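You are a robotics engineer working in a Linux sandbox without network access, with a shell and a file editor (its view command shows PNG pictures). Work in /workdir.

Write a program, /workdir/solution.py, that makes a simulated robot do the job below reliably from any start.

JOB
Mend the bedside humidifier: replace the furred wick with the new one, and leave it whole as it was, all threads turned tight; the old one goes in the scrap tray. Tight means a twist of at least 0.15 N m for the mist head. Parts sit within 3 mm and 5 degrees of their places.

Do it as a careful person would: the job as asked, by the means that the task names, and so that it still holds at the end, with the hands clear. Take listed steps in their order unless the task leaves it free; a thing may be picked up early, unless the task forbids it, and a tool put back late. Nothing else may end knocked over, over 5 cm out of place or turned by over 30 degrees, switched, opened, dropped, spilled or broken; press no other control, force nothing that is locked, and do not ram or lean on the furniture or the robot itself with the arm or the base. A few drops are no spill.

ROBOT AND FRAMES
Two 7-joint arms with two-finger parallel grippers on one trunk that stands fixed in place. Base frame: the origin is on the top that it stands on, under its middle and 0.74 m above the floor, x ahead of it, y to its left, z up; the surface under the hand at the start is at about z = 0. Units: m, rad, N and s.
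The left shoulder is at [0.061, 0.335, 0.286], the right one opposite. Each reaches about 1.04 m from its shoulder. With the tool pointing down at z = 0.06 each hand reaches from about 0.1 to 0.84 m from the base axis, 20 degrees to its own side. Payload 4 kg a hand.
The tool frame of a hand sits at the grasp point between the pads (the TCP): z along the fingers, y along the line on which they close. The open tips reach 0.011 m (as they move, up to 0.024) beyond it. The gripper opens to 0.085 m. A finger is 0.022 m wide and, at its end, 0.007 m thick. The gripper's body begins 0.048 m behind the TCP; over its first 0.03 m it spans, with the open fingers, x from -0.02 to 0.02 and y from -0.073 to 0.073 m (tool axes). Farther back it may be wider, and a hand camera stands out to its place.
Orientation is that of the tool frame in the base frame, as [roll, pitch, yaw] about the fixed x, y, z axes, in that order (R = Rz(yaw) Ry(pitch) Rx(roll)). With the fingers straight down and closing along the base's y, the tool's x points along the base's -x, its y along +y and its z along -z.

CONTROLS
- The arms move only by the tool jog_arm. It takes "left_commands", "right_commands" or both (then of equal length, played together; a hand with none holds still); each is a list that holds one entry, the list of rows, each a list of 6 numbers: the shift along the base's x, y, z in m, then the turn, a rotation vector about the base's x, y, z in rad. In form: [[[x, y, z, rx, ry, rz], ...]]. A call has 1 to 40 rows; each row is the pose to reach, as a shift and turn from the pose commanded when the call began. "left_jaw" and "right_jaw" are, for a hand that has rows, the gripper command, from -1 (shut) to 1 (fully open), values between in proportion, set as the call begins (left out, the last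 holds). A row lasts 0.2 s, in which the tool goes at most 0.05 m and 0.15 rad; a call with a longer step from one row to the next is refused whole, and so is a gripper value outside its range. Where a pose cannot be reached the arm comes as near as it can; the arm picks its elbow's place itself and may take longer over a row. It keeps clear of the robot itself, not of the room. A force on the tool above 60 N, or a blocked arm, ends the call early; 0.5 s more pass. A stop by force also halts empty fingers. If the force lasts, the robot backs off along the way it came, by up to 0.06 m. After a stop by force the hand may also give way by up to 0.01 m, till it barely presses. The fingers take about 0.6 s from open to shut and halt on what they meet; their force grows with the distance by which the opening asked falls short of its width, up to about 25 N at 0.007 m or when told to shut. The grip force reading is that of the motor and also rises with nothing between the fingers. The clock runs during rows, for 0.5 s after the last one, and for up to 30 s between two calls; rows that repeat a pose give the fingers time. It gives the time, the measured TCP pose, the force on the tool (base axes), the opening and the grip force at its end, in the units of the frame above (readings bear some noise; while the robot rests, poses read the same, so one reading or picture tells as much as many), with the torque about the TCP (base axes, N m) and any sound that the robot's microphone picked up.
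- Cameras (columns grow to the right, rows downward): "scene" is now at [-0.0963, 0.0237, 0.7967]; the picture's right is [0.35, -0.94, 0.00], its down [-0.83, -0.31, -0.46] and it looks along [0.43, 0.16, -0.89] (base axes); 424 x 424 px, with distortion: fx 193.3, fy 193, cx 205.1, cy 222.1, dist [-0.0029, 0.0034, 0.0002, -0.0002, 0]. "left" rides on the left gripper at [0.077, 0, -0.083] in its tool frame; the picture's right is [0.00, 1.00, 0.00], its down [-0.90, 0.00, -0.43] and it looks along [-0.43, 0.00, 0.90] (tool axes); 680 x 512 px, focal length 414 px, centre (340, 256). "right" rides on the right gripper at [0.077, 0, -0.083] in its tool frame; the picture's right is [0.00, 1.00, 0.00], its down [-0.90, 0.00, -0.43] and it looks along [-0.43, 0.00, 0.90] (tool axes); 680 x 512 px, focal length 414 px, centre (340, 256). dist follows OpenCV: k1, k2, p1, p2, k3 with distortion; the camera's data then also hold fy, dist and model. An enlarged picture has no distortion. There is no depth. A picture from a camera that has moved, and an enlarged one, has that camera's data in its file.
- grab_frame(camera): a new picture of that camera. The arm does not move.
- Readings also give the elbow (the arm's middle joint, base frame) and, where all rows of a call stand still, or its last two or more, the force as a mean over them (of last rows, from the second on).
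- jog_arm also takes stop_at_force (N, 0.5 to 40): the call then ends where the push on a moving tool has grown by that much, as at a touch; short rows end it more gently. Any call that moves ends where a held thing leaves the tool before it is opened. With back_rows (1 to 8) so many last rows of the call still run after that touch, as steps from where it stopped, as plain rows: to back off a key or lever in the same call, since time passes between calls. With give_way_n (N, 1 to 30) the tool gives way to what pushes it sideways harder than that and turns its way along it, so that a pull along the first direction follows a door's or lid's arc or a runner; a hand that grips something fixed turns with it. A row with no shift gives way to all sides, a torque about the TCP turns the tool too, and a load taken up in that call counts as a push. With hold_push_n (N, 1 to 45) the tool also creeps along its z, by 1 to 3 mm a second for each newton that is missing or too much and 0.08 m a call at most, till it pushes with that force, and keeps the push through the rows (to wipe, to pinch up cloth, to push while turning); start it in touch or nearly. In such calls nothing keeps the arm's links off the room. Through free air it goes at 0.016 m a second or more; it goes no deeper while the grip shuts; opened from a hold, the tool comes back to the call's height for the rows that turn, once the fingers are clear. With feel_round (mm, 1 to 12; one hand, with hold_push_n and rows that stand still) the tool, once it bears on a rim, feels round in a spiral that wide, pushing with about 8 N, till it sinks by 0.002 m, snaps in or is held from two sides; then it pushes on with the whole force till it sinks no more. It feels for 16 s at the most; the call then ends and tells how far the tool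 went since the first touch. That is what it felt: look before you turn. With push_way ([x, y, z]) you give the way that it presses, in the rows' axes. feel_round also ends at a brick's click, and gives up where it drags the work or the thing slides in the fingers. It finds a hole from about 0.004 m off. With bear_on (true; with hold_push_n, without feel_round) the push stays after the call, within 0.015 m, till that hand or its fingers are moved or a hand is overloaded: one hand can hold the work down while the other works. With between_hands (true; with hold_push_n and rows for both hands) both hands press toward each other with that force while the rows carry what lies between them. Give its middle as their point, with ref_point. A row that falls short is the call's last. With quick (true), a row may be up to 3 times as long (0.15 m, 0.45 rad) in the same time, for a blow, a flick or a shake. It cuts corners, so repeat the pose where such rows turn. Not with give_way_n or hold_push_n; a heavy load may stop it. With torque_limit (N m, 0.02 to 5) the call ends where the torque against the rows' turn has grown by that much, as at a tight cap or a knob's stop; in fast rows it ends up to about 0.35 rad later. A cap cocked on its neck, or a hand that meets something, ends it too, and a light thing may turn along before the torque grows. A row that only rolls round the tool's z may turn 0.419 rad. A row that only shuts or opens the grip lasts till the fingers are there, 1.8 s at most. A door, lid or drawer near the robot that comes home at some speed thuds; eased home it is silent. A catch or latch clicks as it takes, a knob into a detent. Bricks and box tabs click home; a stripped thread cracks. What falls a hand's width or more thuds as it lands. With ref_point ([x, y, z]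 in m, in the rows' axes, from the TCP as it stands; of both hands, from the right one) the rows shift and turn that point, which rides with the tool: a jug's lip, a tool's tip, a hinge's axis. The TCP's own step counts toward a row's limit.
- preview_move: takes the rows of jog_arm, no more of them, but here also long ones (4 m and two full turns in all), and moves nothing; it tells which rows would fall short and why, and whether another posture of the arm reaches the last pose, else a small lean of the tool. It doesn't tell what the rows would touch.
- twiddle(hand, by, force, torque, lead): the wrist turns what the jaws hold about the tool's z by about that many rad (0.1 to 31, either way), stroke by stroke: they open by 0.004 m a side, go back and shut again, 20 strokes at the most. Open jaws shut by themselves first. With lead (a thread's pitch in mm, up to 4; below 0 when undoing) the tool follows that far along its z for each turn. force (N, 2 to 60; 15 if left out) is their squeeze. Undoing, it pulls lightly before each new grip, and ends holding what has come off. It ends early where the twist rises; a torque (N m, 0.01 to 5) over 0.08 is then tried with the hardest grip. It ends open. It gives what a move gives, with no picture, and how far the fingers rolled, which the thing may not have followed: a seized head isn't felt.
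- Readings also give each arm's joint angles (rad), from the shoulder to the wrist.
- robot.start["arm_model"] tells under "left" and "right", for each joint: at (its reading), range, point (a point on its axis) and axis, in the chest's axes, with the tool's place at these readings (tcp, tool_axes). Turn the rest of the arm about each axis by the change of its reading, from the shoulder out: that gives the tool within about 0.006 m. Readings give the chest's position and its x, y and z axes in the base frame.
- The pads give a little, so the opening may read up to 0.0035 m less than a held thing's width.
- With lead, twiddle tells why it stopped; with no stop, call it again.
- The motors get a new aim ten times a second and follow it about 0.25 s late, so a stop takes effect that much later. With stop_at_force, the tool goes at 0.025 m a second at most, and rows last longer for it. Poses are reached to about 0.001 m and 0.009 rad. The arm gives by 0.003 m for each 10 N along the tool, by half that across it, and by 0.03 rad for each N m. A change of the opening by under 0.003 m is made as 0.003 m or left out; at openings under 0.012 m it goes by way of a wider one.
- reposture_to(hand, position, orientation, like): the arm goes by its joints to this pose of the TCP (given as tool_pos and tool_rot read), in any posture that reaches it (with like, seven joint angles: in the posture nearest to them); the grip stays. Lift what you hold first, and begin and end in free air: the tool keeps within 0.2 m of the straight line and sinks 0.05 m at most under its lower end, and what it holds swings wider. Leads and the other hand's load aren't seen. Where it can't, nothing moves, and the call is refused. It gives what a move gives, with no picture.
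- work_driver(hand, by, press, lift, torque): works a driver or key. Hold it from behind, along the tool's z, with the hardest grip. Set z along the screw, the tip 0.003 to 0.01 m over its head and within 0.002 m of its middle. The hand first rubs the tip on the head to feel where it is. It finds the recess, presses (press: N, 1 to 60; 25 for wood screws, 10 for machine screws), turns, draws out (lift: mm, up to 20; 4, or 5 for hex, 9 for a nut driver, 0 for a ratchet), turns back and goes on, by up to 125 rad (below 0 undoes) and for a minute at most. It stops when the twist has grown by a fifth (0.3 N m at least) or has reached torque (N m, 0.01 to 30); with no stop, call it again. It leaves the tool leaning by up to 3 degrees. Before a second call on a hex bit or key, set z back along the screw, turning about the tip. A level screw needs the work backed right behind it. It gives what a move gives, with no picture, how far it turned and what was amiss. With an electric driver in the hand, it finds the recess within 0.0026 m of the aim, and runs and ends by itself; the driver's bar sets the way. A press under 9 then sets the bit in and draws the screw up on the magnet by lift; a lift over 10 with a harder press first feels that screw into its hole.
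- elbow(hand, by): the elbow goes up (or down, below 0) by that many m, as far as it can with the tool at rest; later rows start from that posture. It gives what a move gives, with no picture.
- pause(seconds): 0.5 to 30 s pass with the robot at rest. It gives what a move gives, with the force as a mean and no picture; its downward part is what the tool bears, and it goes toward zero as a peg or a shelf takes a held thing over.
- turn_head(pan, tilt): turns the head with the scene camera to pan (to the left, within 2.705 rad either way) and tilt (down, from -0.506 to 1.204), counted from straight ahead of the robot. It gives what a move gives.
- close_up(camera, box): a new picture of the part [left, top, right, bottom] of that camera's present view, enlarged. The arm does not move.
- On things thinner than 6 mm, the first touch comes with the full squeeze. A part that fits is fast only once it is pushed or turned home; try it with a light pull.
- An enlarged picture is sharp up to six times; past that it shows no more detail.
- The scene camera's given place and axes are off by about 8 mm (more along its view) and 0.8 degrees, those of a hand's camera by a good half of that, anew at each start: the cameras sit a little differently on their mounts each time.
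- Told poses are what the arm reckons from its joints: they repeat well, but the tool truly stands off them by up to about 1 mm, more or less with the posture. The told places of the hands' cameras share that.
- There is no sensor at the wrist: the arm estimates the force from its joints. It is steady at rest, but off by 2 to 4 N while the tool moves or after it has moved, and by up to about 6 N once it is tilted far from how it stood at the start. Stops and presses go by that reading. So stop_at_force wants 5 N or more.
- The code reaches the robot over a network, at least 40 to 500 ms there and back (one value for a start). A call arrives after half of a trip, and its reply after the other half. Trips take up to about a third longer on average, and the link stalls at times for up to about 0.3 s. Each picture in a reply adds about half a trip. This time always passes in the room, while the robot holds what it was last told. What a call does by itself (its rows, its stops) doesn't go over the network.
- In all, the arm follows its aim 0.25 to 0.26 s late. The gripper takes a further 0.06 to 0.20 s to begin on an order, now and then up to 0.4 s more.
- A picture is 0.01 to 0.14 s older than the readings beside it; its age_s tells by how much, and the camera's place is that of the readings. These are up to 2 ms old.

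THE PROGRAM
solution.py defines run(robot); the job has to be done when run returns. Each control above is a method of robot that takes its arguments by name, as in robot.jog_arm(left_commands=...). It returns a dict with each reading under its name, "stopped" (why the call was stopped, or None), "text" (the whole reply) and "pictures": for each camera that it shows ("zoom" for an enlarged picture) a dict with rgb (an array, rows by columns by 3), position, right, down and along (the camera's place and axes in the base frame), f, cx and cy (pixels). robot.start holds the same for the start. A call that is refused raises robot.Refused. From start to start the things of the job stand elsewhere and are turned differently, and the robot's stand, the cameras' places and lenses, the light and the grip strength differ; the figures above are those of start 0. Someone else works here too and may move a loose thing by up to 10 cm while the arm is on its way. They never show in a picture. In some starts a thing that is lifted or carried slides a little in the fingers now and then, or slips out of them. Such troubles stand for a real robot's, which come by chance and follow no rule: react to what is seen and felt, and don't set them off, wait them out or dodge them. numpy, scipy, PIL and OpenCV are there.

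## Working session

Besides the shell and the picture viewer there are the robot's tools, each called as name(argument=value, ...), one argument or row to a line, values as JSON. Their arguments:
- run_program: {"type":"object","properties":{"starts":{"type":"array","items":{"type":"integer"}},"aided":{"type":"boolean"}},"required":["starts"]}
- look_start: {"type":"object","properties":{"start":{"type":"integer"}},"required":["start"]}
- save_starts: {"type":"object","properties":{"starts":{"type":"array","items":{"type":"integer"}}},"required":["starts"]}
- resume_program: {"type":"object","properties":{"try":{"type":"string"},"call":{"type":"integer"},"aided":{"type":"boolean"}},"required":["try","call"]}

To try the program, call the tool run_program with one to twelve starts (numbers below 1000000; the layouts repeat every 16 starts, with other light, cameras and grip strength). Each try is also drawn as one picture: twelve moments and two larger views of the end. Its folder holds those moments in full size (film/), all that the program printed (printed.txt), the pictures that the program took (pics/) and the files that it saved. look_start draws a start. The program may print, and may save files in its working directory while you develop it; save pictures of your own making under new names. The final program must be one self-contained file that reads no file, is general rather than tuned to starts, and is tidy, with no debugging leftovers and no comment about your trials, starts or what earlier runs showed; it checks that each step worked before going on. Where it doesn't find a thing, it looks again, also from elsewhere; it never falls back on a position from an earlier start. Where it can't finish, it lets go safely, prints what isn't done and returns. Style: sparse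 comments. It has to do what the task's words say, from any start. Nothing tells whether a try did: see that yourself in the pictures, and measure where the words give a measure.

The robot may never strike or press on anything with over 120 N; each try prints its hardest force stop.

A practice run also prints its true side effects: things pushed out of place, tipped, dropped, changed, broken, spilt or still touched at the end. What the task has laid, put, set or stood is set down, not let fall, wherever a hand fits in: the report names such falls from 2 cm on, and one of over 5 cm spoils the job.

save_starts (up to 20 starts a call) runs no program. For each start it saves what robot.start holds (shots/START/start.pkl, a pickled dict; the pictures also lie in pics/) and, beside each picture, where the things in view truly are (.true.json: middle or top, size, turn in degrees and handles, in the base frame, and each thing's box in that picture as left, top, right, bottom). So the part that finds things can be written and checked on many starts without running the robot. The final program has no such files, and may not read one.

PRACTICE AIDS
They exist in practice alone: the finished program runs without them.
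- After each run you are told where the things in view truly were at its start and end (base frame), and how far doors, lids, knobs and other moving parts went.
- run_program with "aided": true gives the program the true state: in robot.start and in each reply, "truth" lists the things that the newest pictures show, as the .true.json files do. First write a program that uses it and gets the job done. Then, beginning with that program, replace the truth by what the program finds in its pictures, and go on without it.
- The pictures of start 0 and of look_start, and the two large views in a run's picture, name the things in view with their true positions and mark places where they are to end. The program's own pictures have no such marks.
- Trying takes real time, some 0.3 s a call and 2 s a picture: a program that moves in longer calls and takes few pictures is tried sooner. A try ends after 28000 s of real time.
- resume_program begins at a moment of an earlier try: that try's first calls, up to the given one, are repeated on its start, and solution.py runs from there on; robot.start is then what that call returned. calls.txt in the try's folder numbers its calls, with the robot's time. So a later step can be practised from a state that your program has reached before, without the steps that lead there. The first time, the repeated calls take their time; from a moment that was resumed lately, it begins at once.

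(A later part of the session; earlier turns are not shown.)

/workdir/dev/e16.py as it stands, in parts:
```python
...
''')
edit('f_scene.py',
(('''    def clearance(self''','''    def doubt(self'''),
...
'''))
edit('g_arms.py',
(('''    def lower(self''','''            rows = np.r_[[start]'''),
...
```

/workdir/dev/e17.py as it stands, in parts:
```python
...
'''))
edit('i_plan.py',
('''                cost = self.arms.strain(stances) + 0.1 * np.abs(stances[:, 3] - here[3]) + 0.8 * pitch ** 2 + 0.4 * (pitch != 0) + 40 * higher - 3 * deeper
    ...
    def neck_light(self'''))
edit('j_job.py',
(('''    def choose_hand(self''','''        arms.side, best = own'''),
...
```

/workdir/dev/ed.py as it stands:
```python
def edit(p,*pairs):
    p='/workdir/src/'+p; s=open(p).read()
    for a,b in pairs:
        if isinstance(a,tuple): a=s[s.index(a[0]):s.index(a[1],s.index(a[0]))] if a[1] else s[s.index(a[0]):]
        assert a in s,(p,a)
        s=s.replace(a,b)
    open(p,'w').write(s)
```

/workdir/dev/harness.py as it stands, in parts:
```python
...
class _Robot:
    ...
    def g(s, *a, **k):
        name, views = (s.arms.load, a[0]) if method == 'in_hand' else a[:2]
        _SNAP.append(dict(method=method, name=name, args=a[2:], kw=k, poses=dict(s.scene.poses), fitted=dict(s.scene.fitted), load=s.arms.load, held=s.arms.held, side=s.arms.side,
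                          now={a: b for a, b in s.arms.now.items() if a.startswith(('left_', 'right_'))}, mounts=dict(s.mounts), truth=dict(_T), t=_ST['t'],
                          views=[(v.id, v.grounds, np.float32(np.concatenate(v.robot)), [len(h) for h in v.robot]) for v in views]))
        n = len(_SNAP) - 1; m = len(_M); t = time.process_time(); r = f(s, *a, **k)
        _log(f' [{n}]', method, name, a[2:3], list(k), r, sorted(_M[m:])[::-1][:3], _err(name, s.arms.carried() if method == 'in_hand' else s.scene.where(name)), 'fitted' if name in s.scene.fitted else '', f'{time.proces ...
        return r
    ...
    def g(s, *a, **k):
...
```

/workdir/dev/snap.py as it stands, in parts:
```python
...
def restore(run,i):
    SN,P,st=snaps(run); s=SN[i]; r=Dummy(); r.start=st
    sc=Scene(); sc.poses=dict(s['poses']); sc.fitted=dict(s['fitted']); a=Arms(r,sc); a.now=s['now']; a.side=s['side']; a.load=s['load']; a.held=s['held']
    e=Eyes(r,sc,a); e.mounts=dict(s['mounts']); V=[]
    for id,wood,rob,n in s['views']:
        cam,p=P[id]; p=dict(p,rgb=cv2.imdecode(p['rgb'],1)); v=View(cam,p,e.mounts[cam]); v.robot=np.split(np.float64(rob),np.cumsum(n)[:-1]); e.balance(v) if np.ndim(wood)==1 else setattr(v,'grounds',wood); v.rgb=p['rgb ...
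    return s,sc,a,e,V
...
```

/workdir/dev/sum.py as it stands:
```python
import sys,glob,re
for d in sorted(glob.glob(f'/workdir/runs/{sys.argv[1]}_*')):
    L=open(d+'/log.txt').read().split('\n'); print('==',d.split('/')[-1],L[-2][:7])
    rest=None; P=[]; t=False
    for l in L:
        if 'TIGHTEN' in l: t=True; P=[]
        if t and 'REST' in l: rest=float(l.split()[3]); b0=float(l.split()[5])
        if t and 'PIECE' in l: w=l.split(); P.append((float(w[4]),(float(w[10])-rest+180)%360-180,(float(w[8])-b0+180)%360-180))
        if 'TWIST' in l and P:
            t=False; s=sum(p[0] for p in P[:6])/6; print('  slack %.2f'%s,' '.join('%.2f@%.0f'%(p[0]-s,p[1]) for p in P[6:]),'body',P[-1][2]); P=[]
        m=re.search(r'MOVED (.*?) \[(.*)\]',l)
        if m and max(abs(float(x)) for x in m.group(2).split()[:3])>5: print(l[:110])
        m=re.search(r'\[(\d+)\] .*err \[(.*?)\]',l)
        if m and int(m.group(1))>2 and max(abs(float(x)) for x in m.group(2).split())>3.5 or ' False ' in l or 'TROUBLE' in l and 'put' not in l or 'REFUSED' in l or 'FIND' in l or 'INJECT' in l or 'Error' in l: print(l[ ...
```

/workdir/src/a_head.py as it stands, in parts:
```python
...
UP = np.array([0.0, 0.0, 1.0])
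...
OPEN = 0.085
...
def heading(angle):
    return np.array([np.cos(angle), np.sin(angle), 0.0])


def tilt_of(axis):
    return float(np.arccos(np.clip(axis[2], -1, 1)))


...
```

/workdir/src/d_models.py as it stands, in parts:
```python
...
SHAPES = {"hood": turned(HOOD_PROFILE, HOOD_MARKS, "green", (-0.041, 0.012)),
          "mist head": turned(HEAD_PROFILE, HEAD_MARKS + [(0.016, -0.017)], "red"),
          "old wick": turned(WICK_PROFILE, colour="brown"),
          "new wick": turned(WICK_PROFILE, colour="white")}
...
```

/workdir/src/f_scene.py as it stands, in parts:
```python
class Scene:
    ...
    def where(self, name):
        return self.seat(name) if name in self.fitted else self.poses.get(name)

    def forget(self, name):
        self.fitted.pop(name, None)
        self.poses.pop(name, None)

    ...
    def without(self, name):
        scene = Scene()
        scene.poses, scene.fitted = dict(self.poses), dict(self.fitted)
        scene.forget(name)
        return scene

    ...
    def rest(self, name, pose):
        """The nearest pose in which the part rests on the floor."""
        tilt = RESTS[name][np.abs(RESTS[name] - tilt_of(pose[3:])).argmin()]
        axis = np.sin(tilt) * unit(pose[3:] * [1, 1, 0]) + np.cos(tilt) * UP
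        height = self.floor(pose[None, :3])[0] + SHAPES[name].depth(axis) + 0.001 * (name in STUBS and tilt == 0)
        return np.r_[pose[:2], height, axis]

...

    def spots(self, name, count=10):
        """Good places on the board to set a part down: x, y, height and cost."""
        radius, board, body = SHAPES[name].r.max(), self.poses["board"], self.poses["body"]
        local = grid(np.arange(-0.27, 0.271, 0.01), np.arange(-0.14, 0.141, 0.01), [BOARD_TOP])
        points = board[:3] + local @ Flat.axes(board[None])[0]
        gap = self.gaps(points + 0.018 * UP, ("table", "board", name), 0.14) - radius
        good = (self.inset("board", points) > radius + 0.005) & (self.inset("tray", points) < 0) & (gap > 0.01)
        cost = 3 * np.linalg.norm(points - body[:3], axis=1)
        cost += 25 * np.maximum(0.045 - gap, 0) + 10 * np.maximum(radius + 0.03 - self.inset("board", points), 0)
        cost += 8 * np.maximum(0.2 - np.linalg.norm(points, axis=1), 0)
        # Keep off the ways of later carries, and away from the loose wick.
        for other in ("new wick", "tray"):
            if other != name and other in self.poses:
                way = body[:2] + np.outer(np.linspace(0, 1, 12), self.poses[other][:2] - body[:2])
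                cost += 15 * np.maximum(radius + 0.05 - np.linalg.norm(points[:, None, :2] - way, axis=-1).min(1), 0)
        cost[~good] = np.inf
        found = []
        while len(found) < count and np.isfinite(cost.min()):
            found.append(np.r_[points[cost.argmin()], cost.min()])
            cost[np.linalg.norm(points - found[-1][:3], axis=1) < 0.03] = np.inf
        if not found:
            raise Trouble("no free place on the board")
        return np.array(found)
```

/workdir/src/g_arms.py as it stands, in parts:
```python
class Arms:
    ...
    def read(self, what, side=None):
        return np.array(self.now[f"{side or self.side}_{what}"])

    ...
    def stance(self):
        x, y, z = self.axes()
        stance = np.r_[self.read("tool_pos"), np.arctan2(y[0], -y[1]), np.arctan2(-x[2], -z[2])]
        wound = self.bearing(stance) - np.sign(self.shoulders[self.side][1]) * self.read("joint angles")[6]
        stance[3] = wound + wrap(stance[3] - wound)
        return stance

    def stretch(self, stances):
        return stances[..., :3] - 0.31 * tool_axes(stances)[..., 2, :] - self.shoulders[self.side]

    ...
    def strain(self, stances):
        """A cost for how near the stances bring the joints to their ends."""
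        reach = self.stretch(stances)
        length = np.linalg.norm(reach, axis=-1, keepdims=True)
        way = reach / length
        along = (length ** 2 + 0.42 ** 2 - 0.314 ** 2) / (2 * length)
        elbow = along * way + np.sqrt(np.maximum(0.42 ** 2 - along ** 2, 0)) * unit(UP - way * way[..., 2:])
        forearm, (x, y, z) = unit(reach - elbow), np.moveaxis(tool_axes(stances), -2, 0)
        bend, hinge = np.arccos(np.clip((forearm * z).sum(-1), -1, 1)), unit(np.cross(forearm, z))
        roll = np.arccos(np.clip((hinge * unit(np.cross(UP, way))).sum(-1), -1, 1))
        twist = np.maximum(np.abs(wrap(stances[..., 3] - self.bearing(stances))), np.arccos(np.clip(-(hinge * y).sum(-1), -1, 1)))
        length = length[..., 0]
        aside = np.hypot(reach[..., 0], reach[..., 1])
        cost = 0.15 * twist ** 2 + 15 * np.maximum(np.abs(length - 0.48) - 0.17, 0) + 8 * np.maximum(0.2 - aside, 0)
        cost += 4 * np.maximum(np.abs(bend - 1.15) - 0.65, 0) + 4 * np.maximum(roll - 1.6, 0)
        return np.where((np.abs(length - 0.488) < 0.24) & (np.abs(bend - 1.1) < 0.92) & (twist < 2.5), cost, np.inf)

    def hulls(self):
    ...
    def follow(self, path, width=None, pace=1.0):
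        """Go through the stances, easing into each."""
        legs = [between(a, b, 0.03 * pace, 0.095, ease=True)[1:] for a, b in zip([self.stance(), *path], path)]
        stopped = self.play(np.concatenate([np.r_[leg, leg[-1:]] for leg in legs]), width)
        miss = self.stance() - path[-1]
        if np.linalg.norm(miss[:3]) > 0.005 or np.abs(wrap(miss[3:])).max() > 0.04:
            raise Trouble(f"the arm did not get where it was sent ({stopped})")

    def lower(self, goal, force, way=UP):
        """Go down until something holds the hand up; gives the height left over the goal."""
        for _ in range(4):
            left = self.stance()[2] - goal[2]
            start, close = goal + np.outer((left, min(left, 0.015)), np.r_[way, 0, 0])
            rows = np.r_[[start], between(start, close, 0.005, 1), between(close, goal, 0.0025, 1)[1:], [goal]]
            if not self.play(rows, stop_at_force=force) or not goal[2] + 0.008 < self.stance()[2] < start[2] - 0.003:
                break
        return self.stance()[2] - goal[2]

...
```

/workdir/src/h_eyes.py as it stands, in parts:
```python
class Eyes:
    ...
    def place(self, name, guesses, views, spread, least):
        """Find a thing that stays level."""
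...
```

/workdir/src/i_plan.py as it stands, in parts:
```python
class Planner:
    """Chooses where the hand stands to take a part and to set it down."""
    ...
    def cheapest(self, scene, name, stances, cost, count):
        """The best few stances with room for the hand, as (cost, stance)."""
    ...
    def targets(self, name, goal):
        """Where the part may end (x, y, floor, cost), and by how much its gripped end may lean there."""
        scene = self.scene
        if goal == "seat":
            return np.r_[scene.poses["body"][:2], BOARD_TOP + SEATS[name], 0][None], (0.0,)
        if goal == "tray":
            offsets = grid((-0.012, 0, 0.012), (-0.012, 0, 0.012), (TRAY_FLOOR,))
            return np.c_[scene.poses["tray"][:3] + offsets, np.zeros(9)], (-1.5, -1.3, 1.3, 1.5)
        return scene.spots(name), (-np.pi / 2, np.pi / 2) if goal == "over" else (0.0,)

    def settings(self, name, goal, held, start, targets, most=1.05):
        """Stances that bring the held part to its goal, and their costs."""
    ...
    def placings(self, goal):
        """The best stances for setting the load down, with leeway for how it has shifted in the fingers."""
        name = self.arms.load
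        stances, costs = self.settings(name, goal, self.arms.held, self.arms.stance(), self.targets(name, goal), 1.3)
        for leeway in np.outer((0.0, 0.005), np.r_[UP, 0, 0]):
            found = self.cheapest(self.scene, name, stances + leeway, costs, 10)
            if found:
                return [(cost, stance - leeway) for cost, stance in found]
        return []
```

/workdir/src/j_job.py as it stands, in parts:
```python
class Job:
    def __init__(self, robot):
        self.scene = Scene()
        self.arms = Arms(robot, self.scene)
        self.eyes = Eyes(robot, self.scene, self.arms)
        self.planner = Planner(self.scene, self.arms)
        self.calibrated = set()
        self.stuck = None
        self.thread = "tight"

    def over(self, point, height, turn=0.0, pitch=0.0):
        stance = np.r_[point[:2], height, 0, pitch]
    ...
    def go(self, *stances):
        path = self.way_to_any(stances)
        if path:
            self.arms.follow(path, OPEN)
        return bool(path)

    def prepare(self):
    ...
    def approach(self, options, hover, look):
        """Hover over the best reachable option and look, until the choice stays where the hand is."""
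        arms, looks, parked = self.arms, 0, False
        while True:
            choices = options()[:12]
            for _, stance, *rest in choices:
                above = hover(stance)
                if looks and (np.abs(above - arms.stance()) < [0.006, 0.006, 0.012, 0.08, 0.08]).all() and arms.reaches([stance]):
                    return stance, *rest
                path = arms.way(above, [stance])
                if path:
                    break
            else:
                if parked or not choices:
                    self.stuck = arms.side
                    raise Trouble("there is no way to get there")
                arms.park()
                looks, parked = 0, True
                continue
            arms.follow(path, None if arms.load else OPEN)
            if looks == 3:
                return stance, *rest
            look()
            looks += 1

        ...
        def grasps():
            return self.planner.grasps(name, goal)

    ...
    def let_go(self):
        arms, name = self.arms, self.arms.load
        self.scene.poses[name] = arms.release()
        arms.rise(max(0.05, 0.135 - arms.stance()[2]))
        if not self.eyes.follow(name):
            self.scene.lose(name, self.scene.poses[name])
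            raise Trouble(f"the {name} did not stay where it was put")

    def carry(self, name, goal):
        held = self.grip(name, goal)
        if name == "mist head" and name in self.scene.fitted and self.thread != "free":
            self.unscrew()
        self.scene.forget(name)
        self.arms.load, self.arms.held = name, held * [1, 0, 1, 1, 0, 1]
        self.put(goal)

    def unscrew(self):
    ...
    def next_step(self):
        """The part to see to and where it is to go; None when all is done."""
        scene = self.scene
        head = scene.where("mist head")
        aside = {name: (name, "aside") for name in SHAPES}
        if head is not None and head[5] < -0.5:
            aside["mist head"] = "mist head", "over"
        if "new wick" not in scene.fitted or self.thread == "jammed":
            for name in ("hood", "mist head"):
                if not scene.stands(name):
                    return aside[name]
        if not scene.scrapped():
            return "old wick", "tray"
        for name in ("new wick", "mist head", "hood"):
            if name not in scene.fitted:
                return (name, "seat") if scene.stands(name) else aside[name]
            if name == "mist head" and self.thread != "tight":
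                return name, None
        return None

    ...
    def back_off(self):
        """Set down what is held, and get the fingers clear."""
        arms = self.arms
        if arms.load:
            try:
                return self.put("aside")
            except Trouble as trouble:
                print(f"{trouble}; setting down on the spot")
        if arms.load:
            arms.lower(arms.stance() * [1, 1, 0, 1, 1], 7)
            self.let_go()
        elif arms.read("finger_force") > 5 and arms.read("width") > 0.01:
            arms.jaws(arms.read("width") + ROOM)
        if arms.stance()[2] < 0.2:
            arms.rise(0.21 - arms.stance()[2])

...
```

run_program(
  starts=[124,144,162,142,159,133,134,135,136,138],
  aided=true,
)

```text
start 124: the program ran to its end; ended at 464 s after 191 calls; force stops 0; side effects: none; picture: runs/032_start124/film.png
truly, at the start (base frame, m): humidifier body middle [0.277, 0.015, 0.056], turned -137.0 degrees; new wick middle [0.286, -0.094, 0.053], turned -15.0 degrees; humidifier hood middle [0.277, 0.015, 0.119], turned -137.0 degrees; scrap tray inside top [0.239, 0.172, 0.014], turned -90.0 degrees; humidifier leaflet middle [0.585, -0.033, 0.133], turned -83.0 degrees; scrap tray middle [0.239, 0.172, 0.023], turned -90.0 degrees; humidifier parts board middle [0.281, -0.023, 0.016], turned -90.0 degrees
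truly, at the end (base frame, m): humidifier body middle [0.278, 0.015, 0.056], turned -137.0 degrees; humidifier hood middle [0.278, 0.015, 0.119], turned -140.0 degrees; mist head middle [0.278, 0.015, 0.105], turned 17.0 degrees; furred wick middle [0.227, 0.182, 0.025], turned -159.0 degrees; scrap tray inside top [0.24, 0.172, 0.014], turned -90.0 degrees
The wick is replaced, the mist head is tight and the hood is back on.

start 144: the program ran to its end; ended at 510 s after 189 calls; force stops 0; side effects: none; picture: runs/032_start144/film.png
truly, at the start (base frame, m): humidifier body middle [0.338, 0.161, 0.056], turned -131.0 degrees; new wick middle [0.106, 0.075, 0.053], turned -115.0 degrees; humidifier hood middle [0.338, 0.161, 0.119], turned -131.0 degrees; mist head middle [0.338, 0.161, 0.105], turned -131.0 degrees; scrap tray inside top [0.399, 0.382, 0.014], turned -122.0 degrees; humidifier leaflet middle [0.618, 0.001, 0.133], turned -135.0 degrees; humidifier parts board middle [0.33, 0.196, 0.016], turned -122.0 degrees; scrap tray middle [0.399, 0.382, 0.023], turned -122.0 degrees
truly, at the end (base frame, m): humidifier body middle [0.338, 0.16, 0.056], turned -133.0 degrees; humidifier hood middle [0.338, 0.161, 0.119], turned -132.0 degrees; mist head middle [0.338, 0.16, 0.105], turned 15.0 degrees; furred wick middle [0.397, 0.385, 0.025], turned 144.0 degrees; scrap tray inside top [0.399, 0.382, 0.014], turned -122.0 degrees; scrap tray middle [0.399, 0.382, 0.023], turned -122.0 degrees
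The wick is replaced, the mist head is tight and the hood is back on.

start 162: the program ran to its end; ended at 674 s after 408 calls; force stops 0; side effects: hm wick on the floor; picture: runs/032_start162/film.png
truly, at the start (base frame, m): humidifier body middle [0.385, -0.058, 0.056], turned -70.0 degrees; new wick middle [0.159, -0.233, 0.011], turned 88.0 degrees; humidifier hood middle [0.385, -0.058, 0.119], turned -70.0 degrees; mist head middle [0.385, -0.058, 0.105], turned -70.0 degrees; scrap tray inside top [0.334, 0.12, 0.014], turned -91.0 degrees; scrap tray middle [0.334, 0.12, 0.023], turned -91.0 degrees; humidifier leaflet middle [0.651, -0.106, 0.133], turned -90.0 degrees; humidifier parts board middle [0.369, -0.076, 0.016], turned -91.0 degrees
truly, at the end (base frame, m): humidifier body middle [0.386, -0.058, 0.056], turned -70.0 degrees; humidifier hood middle [0.453, 0.052, 0.051], turned -70.0 degrees; mist head middle [0.457, -0.159, 0.027], turned 131.0 degrees; furred wick middle [0.334, 0.116, 0.025], turned -31.0 degrees; scrap tray inside top [0.334, 0.12, 0.014], turned -91.0 degrees
the fingers missed the new wick; looking again
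there is no way to get there; looking again
there is no way to get there; setting down on the spot
the new wick did not stay where it was put; looking again
the new wick is nowhere to be seen; looking again
the arm did not get where it was sent (); looking again
the new wick is not where it seemed to be; looking again
le "solution.py", line 1682, in g
    if _ST['cpu'] > _MAXT: raise RuntimeError('too many troubles')
                           ^^^^^^^^^^^^^^^^^^^^^^^^^^^^^^^^^^^^^^^
RuntimeError: too many troubles

start 142: the program ran to its end; ended at 452 s after 186 calls; force stops 0; side effects: none; picture: runs/032_start142/film.png
truly, at the start (base frame, m): humidifier body middle [0.565, 0.108, 0.056], turned -142.0 degrees; new wick middle [0.43, 0.099, 0.053], turned 1.0 degrees; humidifier hood middle [0.565, 0.108, 0.119], turned -142.0 degrees; scrap tray inside top [0.801, 0.147, 0.014], turned -179.0 degrees; humidifier leaflet middle [0.535, -0.266, 0.133], turned 173.0 degrees
truly, at the end (base frame, m): humidifier body middle [0.566, 0.107, 0.056], turned -144.0 degrees; humidifier hood middle [0.567, 0.107, 0.119], turned -142.0 degrees; mist head middle [0.566, 0.107, 0.105], turned 60.0 degrees; furred wick middle [0.799, 0.154, 0.025], turned 96.0 degrees; scrap tray inside top [0.801, 0.147, 0.014], turned -179.0 degrees
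The wick is replaced, the mist head is tight and the hood is back on.

start 159: the program ran to its end; ended at 524 s after 215 calls; force stops 0; side effects: none; picture: runs/032_start159/film.png
truly, at the start (base frame, m): humidifier body middle [0.327, 0.325, 0.056], turned -109.0 degrees; new wick middle [0.251, 0.076, 0.053], turned 8.0 degrees; humidifier hood middle [0.327, 0.325, 0.119], turned -109.0 degrees; scrap tray inside top [0.455, 0.431, 0.014], turned -127.0 degrees; humidifier leaflet middle [0.517, -0.086, 0.133], turned -141.0 degrees; scrap tray middle [0.455, 0.431, 0.023], turned -127.0 degrees; humidifier parts board middle [0.368, 0.252, 0.016], turned -127.0 degrees
truly, at the end (base frame, m): humidifier body middle [0.331, 0.323, 0.056], turned -114.0 degrees; humidifier hood middle [0.331, 0.323, 0.119], turned -109.0 degrees; mist head middle [0.331, 0.323, 0.105], turned 76.0 degrees; furred wick middle [0.454, 0.443, 0.025], turned -4.0 degrees; scrap tray inside top [0.455, 0.431, 0.014], turned -127.0 degrees; scrap tray middle [0.455, 0.431, 0.023], turned -127.0 degrees
the fingers missed the mist head; looking again
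The wick is replaced, the mist head is tight and the hood is back on.

start 133: the program ran to its end; ended at 478 s after 190 calls; force stops 0; side effects: none; picture: runs/032_start133/film.png
truly, at the start (base frame, m): humidifier body middle [0.271, -0.075, 0.056], turned -115.0 degrees; new wick middle [0.206, -0.204, 0.053], turned 43.0 degrees; humidifier hood middle [0.271, -0.075, 0.119], turned -115.0 degrees; scrap tray inside top [0.299, 0.159, 0.014], turned -97.0 degrees; humidifier leaflet middle [0.624, 0.029, 0.133], turned -88.0 degrees; scrap tray middle [0.299, 0.159, 0.023], turned -97.0 degrees; humidifier parts board middle [0.314, -0.039, 0.016], turned -97.0 degrees
truly, at the end (base frame, m): humidifier body middle [0.272, -0.075, 0.056], turned -116.0 degrees; humidifier hood middle [0.272, -0.075, 0.119], turned -114.0 degrees; mist head middle [0.272, -0.075, 0.105], turned 84.0 degrees; furred wick middle [0.287, 0.159, 0.025], turned -26.0 degrees; scrap tray inside top [0.299, 0.159, 0.014], turned -97.0 degrees
The wick is replaced, the mist head is tight and the hood is back on.

start 134: the program ran to its end; ended at 493 s after 187 calls; force stops 0; side effects: none; picture: runs/032_start134/film.png
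truly, at the start (base frame, m): humidifier body middle [0.398, -0.04, 0.056], turned -86.0 degrees; new wick middle [0.209, -0.073, 0.053], turned 70.0 degrees; humidifier hood middle [0.398, -0.04, 0.119], turned -86.0 degrees; mist head middle [0.398, -0.04, 0.105], turned -86.0 degrees; scrap tray inside top [0.251, 0.069, 0.014], turned 61.0 degrees; scrap tray middle [0.251, 0.069, 0.023], turned 61.0 degrees; humidifier leaflet middle [0.637, -0.07, 0.133], turned -91.0 degrees; humidifier parts board middle [0.339, 0.005, 0.016], turned -96.0 degrees
truly, at the end (base frame, m): humidifier body middle [0.398, -0.04, 0.056], turned -86.0 degrees; humidifier hood middle [0.399, -0.04, 0.119], turned -86.0 degrees; mist head middle [0.398, -0.04, 0.105], turned 97.0 degrees; furred wick middle [0.253, 0.069, 0.025], turned -42.0 degrees; scrap tray inside top [0.251, 0.069, 0.014], turned 61.0 degrees
The wick is replaced, the mist head is tight and the hood is back on.

start 135: the program ran to its end; ended at 582 s after 210 calls; force stops 0; side effects: none; picture: runs/032_start135/film.png
truly, at the start (base frame, m): humidifier body middle [0.324, 0.031, 0.056], turned -97.0 degrees; new wick middle [0.302, -0.162, 0.053], turned -7.0 degrees; humidifier hood middle [0.324, 0.031, 0.119], turned -97.0 degrees; mist head middle [0.324, 0.031, 0.105], turned -97.0 degrees; scrap tray inside top [0.245, 0.227, 0.014], turned -80.0 degrees; humidifier leaflet middle [0.63, -0.095, 0.133], turned -89.0 degrees; scrap tray middle [0.245, 0.227, 0.023], turned -80.0 degrees; humidifier parts board middle [0.317, 0.041, 0.016], turned -80.0 degrees
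truly, at the end (base frame, m): humidifier body middle [0.324, 0.031, 0.056], turned -99.0 degrees; new wick middle [0.324, 0.031, 0.075], turned -9.0 degrees; humidifier hood middle [0.325, 0.031, 0.119], turned -97.0 degrees; mist head middle [0.324, 0.031, 0.105], turned 48.0 degrees; furred wick middle [0.233, 0.225, 0.025], turned -167.0 degrees; scrap tray inside top [0.246, 0.227, 0.014], turned -80.0 degrees
something is in the way to the mist head; looking again
The wick is replaced, the mist head is tight and the hood is back on.

start 136: the program ran to its end; ended at 518 s after 190 calls; force stops 0; side effects: none; picture: runs/032_start136/film.png
truly, at the start (base frame, m): humidifier body middle [0.258, 0.04, 0.056], turned -74.0 degrees; new wick middle [0.221, -0.216, 0.053], turned 100.0 degrees; humidifier hood middle [0.258, 0.04, 0.119], turned -74.0 degrees; scrap tray inside top [0.281, 0.216, 0.014], turned -91.0 degrees; humidifier parts board middle [0.317, 0.02, 0.016], turned -91.0 degrees; humidifier leaflet middle [0.614, 0.178, 0.133], turned -91.0 degrees; scrap tray middle [0.281, 0.216, 0.023], turned -91.0 degrees
truly, at the end (base frame, m): humidifier body middle [0.259, 0.039, 0.056], turned -75.0 degrees; humidifier hood middle [0.259, 0.039, 0.119], turned -74.0 degrees; mist head middle [0.259, 0.039, 0.105], turned -37.0 degrees; furred wick middle [0.281, 0.217, 0.025], turned -7.0 degrees; scrap tray inside top [0.281, 0.216, 0.014], turned -91.0 degrees
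the mist head slipped out; looking again
The wick is replaced, the mist head is tight and the hood is back on.

start 138: the program ran to its end; ended at 504 s after 188 calls; force stops 0; side effects: none; picture: runs/032_start138/film.png
truly, at the start (base frame, m): humidifier body middle [0.326, -0.048, 0.056], turned -142.0 degrees; new wick middle [0.222, -0.173, 0.053], turned 104.0 degrees; humidifier hood middle [0.326, -0.048, 0.119], turned -142.0 degrees; scrap tray inside top [0.311, 0.124, 0.014], turned -97.0 degrees; scrap tray middle [0.311, 0.124, 0.023], turned -97.0 degrees; humidifier leaflet middle [0.645, -0.062, 0.133], turned -92.0 degrees; humidifier parts board middle [0.329, -0.075, 0.016], turned -97.0 degrees
truly, at the end (base frame, m): humidifier body middle [0.327, -0.048, 0.056], turned -142.0 degrees; humidifier hood middle [0.328, -0.049, 0.119], turned -142.0 degrees; mist head middle [0.327, -0.048, 0.105], turned 77.0 degrees; furred wick middle [0.313, 0.126, 0.025], turned -15.0 degrees; scrap tray inside top [0.311, 0.123, 0.014], turned -97.0 degrees
The wick is replaced, the mist head is tight and the hood is back on.
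```

```bash
cd /workdir; python dev/sum.py 032 | cut -c1-130 | awk '/start162/{s=1} !s||n++<14' | head -50; grep -n "CARRY new wick" runs/032_start162/log.txt | head -3
```

```text
== 032_start124  464.1 
  slack 0.03 0.00@5 -0.08@5 0.27@8 0.26@13 0.34@13 0.08@14 body 0.0
== 032_start133  478.1 
  slack -0.10 0.13@6 0.36@10 0.29@14 0.33@14 0.21@14 body -1.0
== 032_start134  493.1 
  slack 0.03 0.38@8 0.16@8 0.59@12 0.25@12 body 0.0
== 032_start135  581.7 
 334.3 TROUBLE carry something is in the way to the mist head
  slack 0.07 0.17@8 0.33@10 0.61@14 -0.06@14 body -2.0
== 032_start136  517.3 
 215.5 TROUBLE carry the mist head slipped out
 226.4 FIND mist head left
  slack 0.10 0.34@9 0.37@11 0.11@11 0.65@12 0.12@13 body 0.0
== 032_start138  503.8 
  slack 0.02 0.17@5 0.41@9 0.32@9 0.24@10 body 0.0
== 032_start142  451.4 
  43.9  [3] track tray () [] True [0.94] err [-3.9 -1.8]  0.0s
  slack -0.01 0.35@5 0.34@10 0.79@15 0.36@15 body -2.0
== 032_start144  509.6 
  slack 0.02 0.14@5 0.05@6 0.33@10 0.66@14 0.06@14 body -2.0
== 032_start159  523.8 
  55.5  [5] sight new wick () [] True [0.69] err [ 0.9 -2.7  3.8] tilt 0/0  0.2s
 314.3 TROUBLE carry the fingers missed the mist head
  slack -0.01 0.12@8 0.19@13 0.49@16 0.49@19 -0.23@18 body -8.0
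== 032_start162 
 277.4 TROUBLE carry the fingers missed the new wick
 333.1 TROUBLE carry there is no way to get there
 348.2   MOVED new wick [   0.    1. -135.    0.    0.]
 354.6   MOVED new wick [   0.   -1. -144.    0.    0.]
 358.5   MOVED new wick [  1.   0. -71.   3.  -5.]
 361.7   MOVED new wick [  13.  148. -756. -170.  -23.]
 363.5   MOVED new wick [-4.  9.  0.  0.  0.]
 363.5  [21] sight new wick () [] False [-0.14, -0.18, -0.28] err [  -9.9 -157.5  755.7] tilt 60/90  0.5s
 363.5  [23] track body () [] False [0.0, 0.0] err [-0.5  0.8]  0.3s
 363.5  [22] sight new wick () ['wide', 'near'] False [0.09, 0.02, 0.02] err [  -9.9 -157.5  755.7] tilt 60/90  1.7s
 370.7 FIND new wick left
 370.7  [25] sight new wick () ['wide'] True [0.81, 0.48, 0.48] err [  21.3 -550.5  754. ] tilt 90/90  1.3s
 401.4  [27] sight new wick () [] False [0.26, 0.25, 0.24] err [  21.3 -550.5  754. ] tilt 90/90  0.5s
86: 255.3 CARRY new wick aside left
108: 296.4 CARRY new wick aside left
446: 666.5 CARRY new wick aside right
```

```bash
cd /workdir; awk '/CARRY new wick/{p=1} p' runs/032_start162/log.txt | cut -c1-200 | awk '!/preview/ || n++%8==0' | head -75
```

```text
 255.3 CARRY new wick aside left
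 255.3  grasps new wick aside left 6 3.84 az/pitch [-181.3  -29.8] held [22.6 -0.  32.7] 1.7s
 255.3  grasps new wick aside left 6 3.84 az/pitch [-181.3  -29.8] held [22.6 -0.  32.7] 1.7s
 264.8   #95 jog_ l 21 {left_jaw: 1.0} [ 193.5 -234.3  134.6] F [ 2.8 -0.6  2. ] Tz 0.08 w 0.0851 g 0.0   
 264.8  [16] sight new wick () [] True [0.7, 0.7, 0.7] err [-0.3 -0.5  0. ] tilt 90/90  0.5s
 264.8  grasps new wick aside left 6 3.74 az/pitch [-181.2  -29.8] held [22.6 -0.  32.7] 1.3s
 269.6   #100 jog_ l 5 {left_jaw: -0.06} [ 193.6 -234.3  134.8] F [ 2.8 -0.4  2.3] Tz 0.1 w 0.0395 g 0.1   
 275.8   #101 jog_ l 28 {stop_at_force: 9} [ 194.7 -233.8   27.9] F [ 1.9 -2.1  1.5] Tz -0.09 w 0.0395 g 0.0   
 277.4   #102 jog_ l 5 {left_jaw: -1.0} [ 194.7 -233.8   28. ] F [ 2.  -2.2  1.6] Tz -0.1 w 0.0 g 25.1   
 277.4 TROUBLE carry the fingers missed the new wick
 277.4 BACK_OFF left
 280.4   #103 jog_ l 12 {} [ 194.6 -234.7  210.3] F [ 2.  -0.3  0.6] Tz -0.05 w 0.0 g 25.4   
 280.4 SURVEY left
 280.4   preview left hand would fall short: row 2 (row 2: joint 6 at its end (1 is at the shoulder); short by 0.033 m and 0.0 rad; another posture of the arm reaches the last p
 284.2   #106 jog_ l 14 {left_jaw: 1.0} [ 257.9 -115.4  269.6] F [ 1.6  0.8 -0.4] Tz -0.09 w 0.0851 g 0.0   
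 287.6   #107 jog_ l 14 {left_jaw: 1.0} [374.3 100.7 270.5] F [2.4 0.4 1.9] Tz -0.1 w 0.0851 g 0.0   
 291.3   #108 jog_ l 14 {left_jaw: 1.0} [366.4 180.9 400.3] F [1.5 0.3 0.7] Tz 0.0 w 0.0851 g 0.1   
 294.5   #109 jog_ l 13 {left_jaw: 1.0} [300.6 560.4 399.4] F [ 4.2 -1.3  0.7] Tz -0.02 w 0.0851 g 0.1   
 296.4   #110 repo l 0 {} [299.9 559.9 399.6] F [ 3.1 -0.9 -0.3] Tz 0.0 w 0.0851 g 0.1   
 296.4  [17] track body () [] True [0.81] err [-0.5  0.8]  0.0s
 296.4  [19] track body () [] True [0.81] err [-0.5  0.8]  0.0s
 296.4  [18] sight new wick (True,) [] True [0.81, 0.77, 0.73] err [-1.8  0.9  0. ] tilt 90/90  0.5s
 296.4 CARRY new wick aside left
 296.4  grasps new wick aside left 3 4.12 az/pitch [-16.4  29.8] held [-0.9 -0.  20.3] 1.5s
 296.4  grasps new wick aside left 3 4.12 az/pitch [-16.4  29.8] held [-0.9 -0.  20.3] 1.6s
 308.2   #113 jog_ l 36 {left_jaw: 1.0} [ 143.9 -146.1  134.9] F [ 2.4 -0.2  1.9] Tz 0.06 w 0.0851 g 0.0   
 308.2  [20] sight new wick () [] True [0.72, 0.72, 0.7] err [-0.6  0.2  0. ] tilt 90/90  0.4s
 308.2  grasps new wick aside left 3 4.01 az/pitch [-16.3  29.8] held [-0.9  0.  20.3] 1.6s
 313.2   #118 jog_ l 5 {left_jaw: -0.06} [ 143.9 -146.   135.2] F [ 2.5 -0.3  1.5] Tz 0.04 w 0.0409 g 0.1   
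 319.4   #119 jog_ l 28 {stop_at_force: 9} [ 144.4 -147.2   28.4] F [ 1.9  0.1 -0.3] Tz 0.14 w 0.0403 g 0.0   
 321.5   #120 jog_ l 5 {left_jaw: -1.0} [ 144.4 -147.2   28.5] F [ 2.1  0.2 -0.2] Tz 0.13 w 0.0221 g 30.4   
 321.5 PUT aside left
 321.5  placings 10 2.56 [ 312.1 -162.3   62.9] az/pitch [ 28.6 -60.2] 0.1s
 321.5   preview left hand would fall short: row 13, 14 (row 13: the arm would meet the other arm; short by 0.008 m and 0.0 rad; no clear posture reaches the last pose from here
 321.5   preview left hand would fall short: row 12, 13, 14, 15 (row 12: the arm would meet the other arm; short by 0.026 m and 0.157 rad; no clear posture reaches the last pose
 333.1   #142 jog_ l 40 {} [300.6 560.5 399.6] F [1.1 0.2 0.4] Tz -0.06 w 0.0221 g 30.7   
 333.1  placings 10 3.59 [ 312.1 -162.3   62.9] az/pitch [ 28.6 -60.2] 0.1s
 333.1   preview left hand would fall short: row 11, 12, 13, 14 (row 11: the arm would meet the other arm; short by 0.013 m and 0.07 rad; no clear posture reaches the last pose 
 333.1   preview left hand would fall short: row 12, 13, 14, 15 (row 12: the arm would meet the other arm; short by 0.032 m and 0.209 rad; no clear posture reaches the last pose
 333.1   preview left hand would fall short: row 12, 13, 14, 15 (row 12: the arm would meet the other arm; short by 0.028 m and 0.227 rad; no clear posture reaches the last pose
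 333.1 TROUBLE put there is no way to get there
 333.1 TROUBLE carry there is no way to get there
 333.1 BACK_OFF left
 333.1 PUT aside left
 333.1  placings 10 3.59 [ 312.1 -162.3   62.9] az/pitch [ 28.6 -60.2] 0.1s
 333.1   preview left hand would fall short: row 13, 14 (row 13: the arm would meet the other arm; short by 0.009 m and 0.0 rad; no clear posture reaches the last pose from here
 333.1   preview left hand would fall short: row 12, 13, 14, 15 (row 12: the arm would meet the other arm; short by 0.027 m and 0.175 rad; no clear posture reaches the last pose
 333.1  placings 10 3.59 [ 312.1 -162.3   62.9] az/pitch [ 28.6 -60.2] 0.1s
 333.1   preview left hand would fall short: row 11, 12, 13, 14 (row 11: the arm would meet the other arm; short by 0.013 m and 0.07 rad; no clear posture reaches the last pose 
 333.1   preview left hand would fall short: row 12, 13, 14, 15 (row 12: the arm would meet the other arm; short by 0.032 m and 0.209 rad; no clear posture reaches the last pose
 333.1   preview left hand would fall short: row 12, 13, 14, 15 (row 12: the arm would meet the other arm; short by 0.028 m and 0.227 rad; no clear posture reaches the last pose
 333.1 TROUBLE put there is no way to get there
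 348.2   MOVED new wick [   0.    1. -135.    0.    0.]
 348.2   #203 jog_ l 29 {stop_at_force: 7} [300.3 560.5 264.7] F [ 3.1 -0.4  1.6] Tz 0.07 w 0.0216 g 30.6   
 354.6   MOVED new wick [   0.   -1. -144.    0.    0.]
 354.6   #204 jog_ l 29 {stop_at_force: 7} [300.4 560.6 119.9] F [2.4 0.7 2.5] Tz -0.01 w 0.0216 g 30.5   
 358.5   MOVED new wick [  1.   0. -71.   3.  -5.]
 358.5   #205 jog_ l 28 {stop_at_force: 7} [300.8 560.3  49.6] F [1.  1.8 1.3] Tz 0.02 w 0.0216 g 31.0 stopped in row 16 (left hand): the force on the tool changed by as muc  
 360.0   #206 jog_ l 16 {stop_at_force: 7} [300.8 560.1  47. ] F [2.  0.1 0. ] Tz 0.03 w 0.0216 g 30.5 stopped in row 4 (left hand): the force on the tool changed by as much  
 361.7   MOVED new wick [  13.  148. -756. -170.  -23.]
 361.7   #207 jog_ l 5 {left_jaw: -0.06} [300.8 560.2  47.1] F [1.9 0.1 0.1] Tz 0.03 w 0.0403 g 0.1   
 363.5   MOVED new wick [-4.  9.  0.  0.  0.]
 363.5   #208 jog_ l 6 {} [300.5 560.3 135.1] F [2.1 1.7 0.6] Tz 0.0 w 0.0403 g 0.1   
 363.5  [21] sight new wick () [] False [-0.14, -0.18, -0.28] err [  -9.9 -157.5  755.7] tilt 60/90  0.5s
 363.5  [23] track body () [] False [0.0, 0.0] err [-0.5  0.8]  0.3s
 363.5  [22] sight new wick () ['wide', 'near'] False [0.09, 0.02, 0.02] err [  -9.9 -157.5  755.7] tilt 60/90  1.7s
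 363.5 TROUBLE back_off the new wick did not stay where it was put
 363.5 BACK_OFF left
 367.9   #211 jog_ l 6 {} [300.4 560.2 210.4] F [4.2 0.1 0.4] Tz -0.09 w 0.0403 g 0.1   
 367.9 SURVEY left
 370.7   #213 jog_ l 10 {left_jaw: 1.0} [300.3 560.1 399.4] F [ 2.6  0.5 -0.4] Tz 0.05 w 0.0851 g 0.1   
 370.7  [24] track body () [] True [0.81] err [-0.5  0.9]  0.0s
 370.7 FIND new wick left
 370.7  [26] track body () [] True [0.81] err [-0.5  0.9]  0.0s
 370.7  [25] sight new wick () ['wide'] True [0.81, 0.48, 0.48] err [  21.3 -550.5  754. ] tilt 90/90  1.3s
```

```bash
cd /workdir; awk '$1>=318 && $1<=345' runs/032_start135/log.txt | cut -c1-190 | head -16; cd dev; python - <<'E'
from ed import edit
edit('g_arms.py',('''        """A cost for how near the stances bring the joints to their ends."""
''','''        """A cost for how near the stances bring the joints to their ends, and the arm to the mast or the other arm."""
'''),('''        length = length[..., 0]
        aside = np.hypot(reach[..., 0], reach[..., 1])
''','''        shoulder, length = self.shoulders[self.side], length[..., 0]
        limb = shoulder + np.array([elbow, (elbow + reach) / 2, reach, reach + 0.15 * z])
        room = np.min([np.linalg.norm(limb[..., :2] - post, axis=-1) for post in (shoulder[:2] * [1, -1], (-0.07, 0))], axis=(0, 1))
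        aside = np.hypot(reach[..., 0], reach[..., 1])
'''),('''4 * np.maximum(roll - 1.6, 0)
        return np.where((np.abs(length - 0.488) < 0.24) & (np.abs(bend - 1.1) < 0.92) & (twist < 2.5), cost, np.inf)
''','''4 * np.maximum(roll - 1.6, 0) + 20 * np.maximum(0.21 - room, 0)
        possible = (np.abs(length - 0.488) < 0.24) & (np.abs(bend - 1.1) < 0.92) & (twist < 2.5) & (room > 0.13)
        return np.where(possible, cost, np.inf)
'''))
edit('i_plan.py',('stances + leeway, costs, 10)','stances + leeway, costs, 24)'))
edit('j_job.py',('choices = options()[:12]','choices = options()'),
('''        self.stuck = None
        self.thread = "tight"
''','''        self.stuck = None
        self.origin = None
        self.thread = "tight"
'''),('''        self.scene.forget(name)
        self.arms.load, self.arms.held = name, held * [1, 0, 1, 1, 0, 1]
''','''        self.scene.forget(name)
        self.origin = self.arms.stance()
        self.arms.load, self.arms.held = name, held * [1, 0, 1, 1, 0, 1]
'''),(('''                print(f"{trouble}; setting down on the spot")''','''        elif arms.read("finger_force")'''),'''                print(f"{trouble}; putting it back")
        if arms.load:
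            self.go(self.origin + [0, 0, 0.05, 0, 0])
            arms.lower(arms.stance() * [1, 1, 0, 1, 1], 7)
            self.let_go()
'''),('''        if path:
            self.arms.follow(path, OPEN)
        return bool(path)
''','''        if path:
            self.arms.follow(path)
        return bool(path)
'''))
E
grep -n "OPEN" ../src/*.py
```

```text
 322.7   #122 jog_ r 10 {right_jaw: 1.0} [208.2  84.3 134.6] F [0.9 0.7 1.3] Tz 0.03 w 0.0848 g 0.1   
 322.7  [22] sight mist head () [] True [0.89] err [-0.1  0.8  0. ] tilt 0/0  0.2s
 322.7  grasps mist head seat right 6 1.22 az/pitch [28.7  0. ] held [ 0.   0.  13.8] 0.3s
 327.6   #127 jog_ r 5 {right_jaw: 0.46} [208.3  84.4 134.8] F [0.8 0.7 1.4] Tz 0.04 w 0.0621 g 0.2   
 332.3   #128 jog_ r 25 {stop_at_force: 9} [209.   83.9  62.4] F [-0.8  1.4  1.6] Tz 0.1 w 0.0621 g 0.2 stopped in row 19 (right hand): the force on the tool changed by as mu  
 334.3   #129 jog_ r 11 {stop_at_force: 9} [209.1  83.6  62.3] F [-0.7  1.   4.2] Tz 0.08 w 0.0621 g 1.0 stopped in row 5 (right hand): the force on the tool changed by as muc  
 334.3 TROUBLE carry something is in the way to the mist head
 334.3 BACK_OFF right
 337.2   #130 jog_ r 10 {} [209.1  83.  209.6] F [ 0.6  1.4 -1.6] Tz 0.08 w 0.0621 g 0.2   
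 337.2 SURVEY right
 344.8   #132 jog_ r 31 {right_jaw: 1.0} [ 299.9 -559.8  400.3] F [-0.8  2.7  0.8] Tz 0.02 w 0.0848 g 0.1   
../src/a_head.py:9:OPEN = 0.085
../src/e_search.py:78:        blue = cv2.morphologyEx(blue if colour == "white" else -blue, cv2.MORPH_OPEN, narrow)
../src/g_arms.py:162:        start, cloud, margin = self.stance(), hand_cloud(OPEN), 0.035
../src/g_arms.py:181:                self.follow(path, None if self.load else OPEN)
../src/j_job.py:95:            arms.follow(path, None if arms.load else OPEN)
```

```bash
cd /workdir/dev; python - <<'E'
from ed import edit
edit('g_arms.py',('''    def lower(self, goal, force, way=UP):
''','''    def travel(self, path):
        self.follow(path, None if self.load else OPEN)

    def lower(self, goal, force, way=UP):
'''),('self.follow(path, None if self.load else OPEN)\n            else','self.travel(path)\n            else'))
edit('j_job.py',('            self.arms.follow(path)\n','            self.arms.travel(path)\n'),('arms.follow(path, None if arms.load else OPEN)','arms.travel(path)'),
('self.origin + [0, 0, 0.05, 0, 0]','self.origin + [0, 0, 0.11, 0, 0]'))
E
cat > t32.py <<'E'
from snap import *
for run,i in (('032_start162',16),('032_start162',20),('031_start114',15),('032_start144',15),('032_start142',12)):
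    s,sc,a,e,V=restore(run,i); name=s['name']; print(run,i,name,np.round(sc.where(name),2))
    pl=Planner(sc,a); goal='aside' if tilt_of(sc.where(name)[3:])>.3 else 'seat' if name=='new wick' else 'tray'
    for a.side in ('left','right'):
        G=pl.grasps(name,goal)
        for c,st,held in G[:2]:
            a.load,a.held=name,held
            P=pl.cheapest(sc.without(name),name,*pl.settings(name,goal,held,st,pl.targets(name,goal)),24)
            print('  ',a.side,round(c,2),np.round(st,2),'->',len(P),np.round(P[0][1],2),'wrist',np.round(a.stretch(P[0][1])+a.shoulders[a.side],2)); a.load=None
E
cd ..; python dev/t32.py
```

```text
032_start162 16 new wick [ 0.16 -0.23  0.01  1.   -0.02  0.  ]
   left 4.86 [ 0.17 -0.23  0.02 -3.16 -0.91] -> 24 [ 0.27 -0.1   0.07 -1.59  0.66] wrist [ 0.26 -0.29  0.31]
   left 4.89 [ 0.17 -0.23  0.03 -3.16 -0.78] -> 24 [ 0.27 -0.07  0.07 -1.59  0.79] wrist [ 0.26 -0.29  0.28]
032_start162 20 new wick [ 0.13 -0.14  0.01  0.96 -0.28  0.  ]
   left 6.3 [ 0.17 -0.15  0.03 -0.29  0.52] -> 1 [ 0.28 -0.14  0.09 -3.17 -1.05] wrist [ 0.55 -0.15  0.24]
031_start114 15 new wick [ 0.16 -0.23  0.01  1.   -0.01  0.  ]
   left 4.79 [ 0.17 -0.23  0.02 -3.15 -0.91] -> 24 [ 0.27 -0.1   0.07 -1.58  0.66] wrist [ 0.27 -0.29  0.31]
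   left 4.89 [ 0.17 -0.23  0.03 -3.15 -0.78] -> 24 [ 0.27 -0.07  0.07 -1.58  0.79] wrist [ 0.27 -0.29  0.28]
   right 5.61 [ 0.21 -0.23  0.03 -0.01  0.52] -> 1 [ 0.48 -0.02  0.1  -0.79 -1.05] wrist [0.29 0.17 0.26]
032_start144 15 old wick [0.4  0.38 0.03 0.57 0.78 0.26]
   left 3.86 [0.43 0.43 0.05 0.93 0.91] -> 5 [ 0.3   0.26  0.11  1.19 -0.4 ] wrist [0.26 0.15 0.4 ]
   left 3.91 [0.43 0.43 0.05 0.93 0.91] -> 5 [ 0.3   0.26  0.11  1.19 -0.4 ] wrist [0.26 0.15 0.39]
032_start142 12 body [0.57 0.11 0.01 0.   0.   1.  ]Traceback (most recent call last):
  File "/workdir/dev/t32.py", line 6, in <module>
    G=pl.grasps(name,goal)
  File "/workdir/src/i_plan.py", line 92, in grasps
    for held, stances, cost in self.holds(name, pose, goal is None or name == "mist head" and name in self.scene.fitted):
                               ~~~~~~~~~~^^^^^^^^^^^^^^^^^^^^^^^^^^^^^^^^^^^^^^^^^^^^^^^^^^^^^^^^^^^^^^^^^^^^^^^^^^^^^^^
  File "/workdir/src/i_plan.py", line 32, in holds
    (width, depth), here = GRIPS[name], self.arms.stance()
                           ~~~~~^^^^^^
KeyError: 'body'
```

```bash
cd /workdir/dev; python - <<'E'
from ed import edit
edit('f_scene.py',('''    def spots(self, name, count=10):''','''    def spots(self, name, radius, count=10):'''),
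('''        radius, board, body = SHAPES[name].r.max(), self.poses["board"], self.poses["body"]''','''        board, body = self.poses["board"], self.poses["body"]'''))
edit('i_plan.py',('''        return scene.spots(name), (-np.pi / 2, np.pi / 2) if goal == "over" else (0.0,)
''','''        if goal == "flat":
            return scene.spots(name, SHAPES[name].size), (-np.pi / 2, np.pi / 2)
        return scene.spots(name, SHAPES[name].r.max()), (0.0,)
'''))
edit('j_job.py',(('''        head = scene.where("mist head")''','''        if "new wick" not in scene.fitted or'''),'''        aside = {name: (name, "aside") for name in SHAPES}
        # What cannot be stood up in one move is first laid on its side in a handier place.
        for name in scene.poses.keys() & {"mist head", "new wick"}:
            if scene.poses[name][5] < (0.5 if self.stuck else -0.5):
                aside[name] = name, "flat"
'''))
E
grep -n '"over"' ../src/*.py *.py | head; cat > t32.py <<'E'
from snap import *
s,sc,a,e,V=restore('032_start162',16); name='new wick'; pl=Planner(sc,a); g=np.random.default_rng(0)
p0=sc.poses[name].copy()
for k in range(14):
    p=p0.copy(); p[:3]+=heading(k*0.45)*0.09; p[3:]=heading(g.uniform(-.5,.5)); sc.poses[name]=sc.rest(name,p); out=[]
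    for goal in('aside','flat'):
        for a.side in ('left','right'):
            G=pl.grasps(name,goal); out.append(round(G[0][0],1) if G else None)
    print(np.round(p[:2],2),out)
E
cd ..; python dev/t32.py
```

```text
final_024.py:1205:        return scene.spots(name), (-np.pi / 2, np.pi / 2) if goal == "over" else (0.0,)
final_024.py:1468:            aside["mist head"] = "mist head", "over"
[ 0.25 -0.23] [np.float64(5.3), None, np.float64(2.3), np.float64(3.0)]
[ 0.24 -0.19] [np.float64(5.6), None, np.float64(2.1), np.float64(3.2)]
[ 0.21 -0.16] [None, None, np.float64(2.1), None]
[ 0.18 -0.15] [None, None, np.float64(2.2), np.float64(4.2)]
[ 0.14 -0.15] [np.float64(4.6), None, np.float64(2.4), np.float64(3.1)]
[ 0.1  -0.16] [np.float64(4.5), None, np.float64(2.9), np.float64(3.2)]
[ 0.08 -0.19] [np.float64(4.1), None, np.float64(3.7), np.float64(4.1)]
[ 0.07 -0.23] [np.float64(4.1), None, np.float64(4.7), np.float64(4.4)]
[ 0.08 -0.27] [np.float64(4.6), None, np.float64(5.3), np.float64(5.2)]
[ 0.1 -0.3] [np.float64(4.0), None, np.float64(5.1), np.float64(4.3)]
[ 0.14 -0.32] [np.float64(4.5), None, np.float64(4.6), np.float64(4.3)]
[ 0.18 -0.32] [None, None, np.float64(5.3), np.float64(4.1)]
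[ 0.22 -0.3 ] [np.float64(4.7), None, np.float64(3.2), np.float64(3.3)]
[ 0.24 -0.27] [np.float64(6.6), None, np.float64(2.6), np.float64(3.3)]
```

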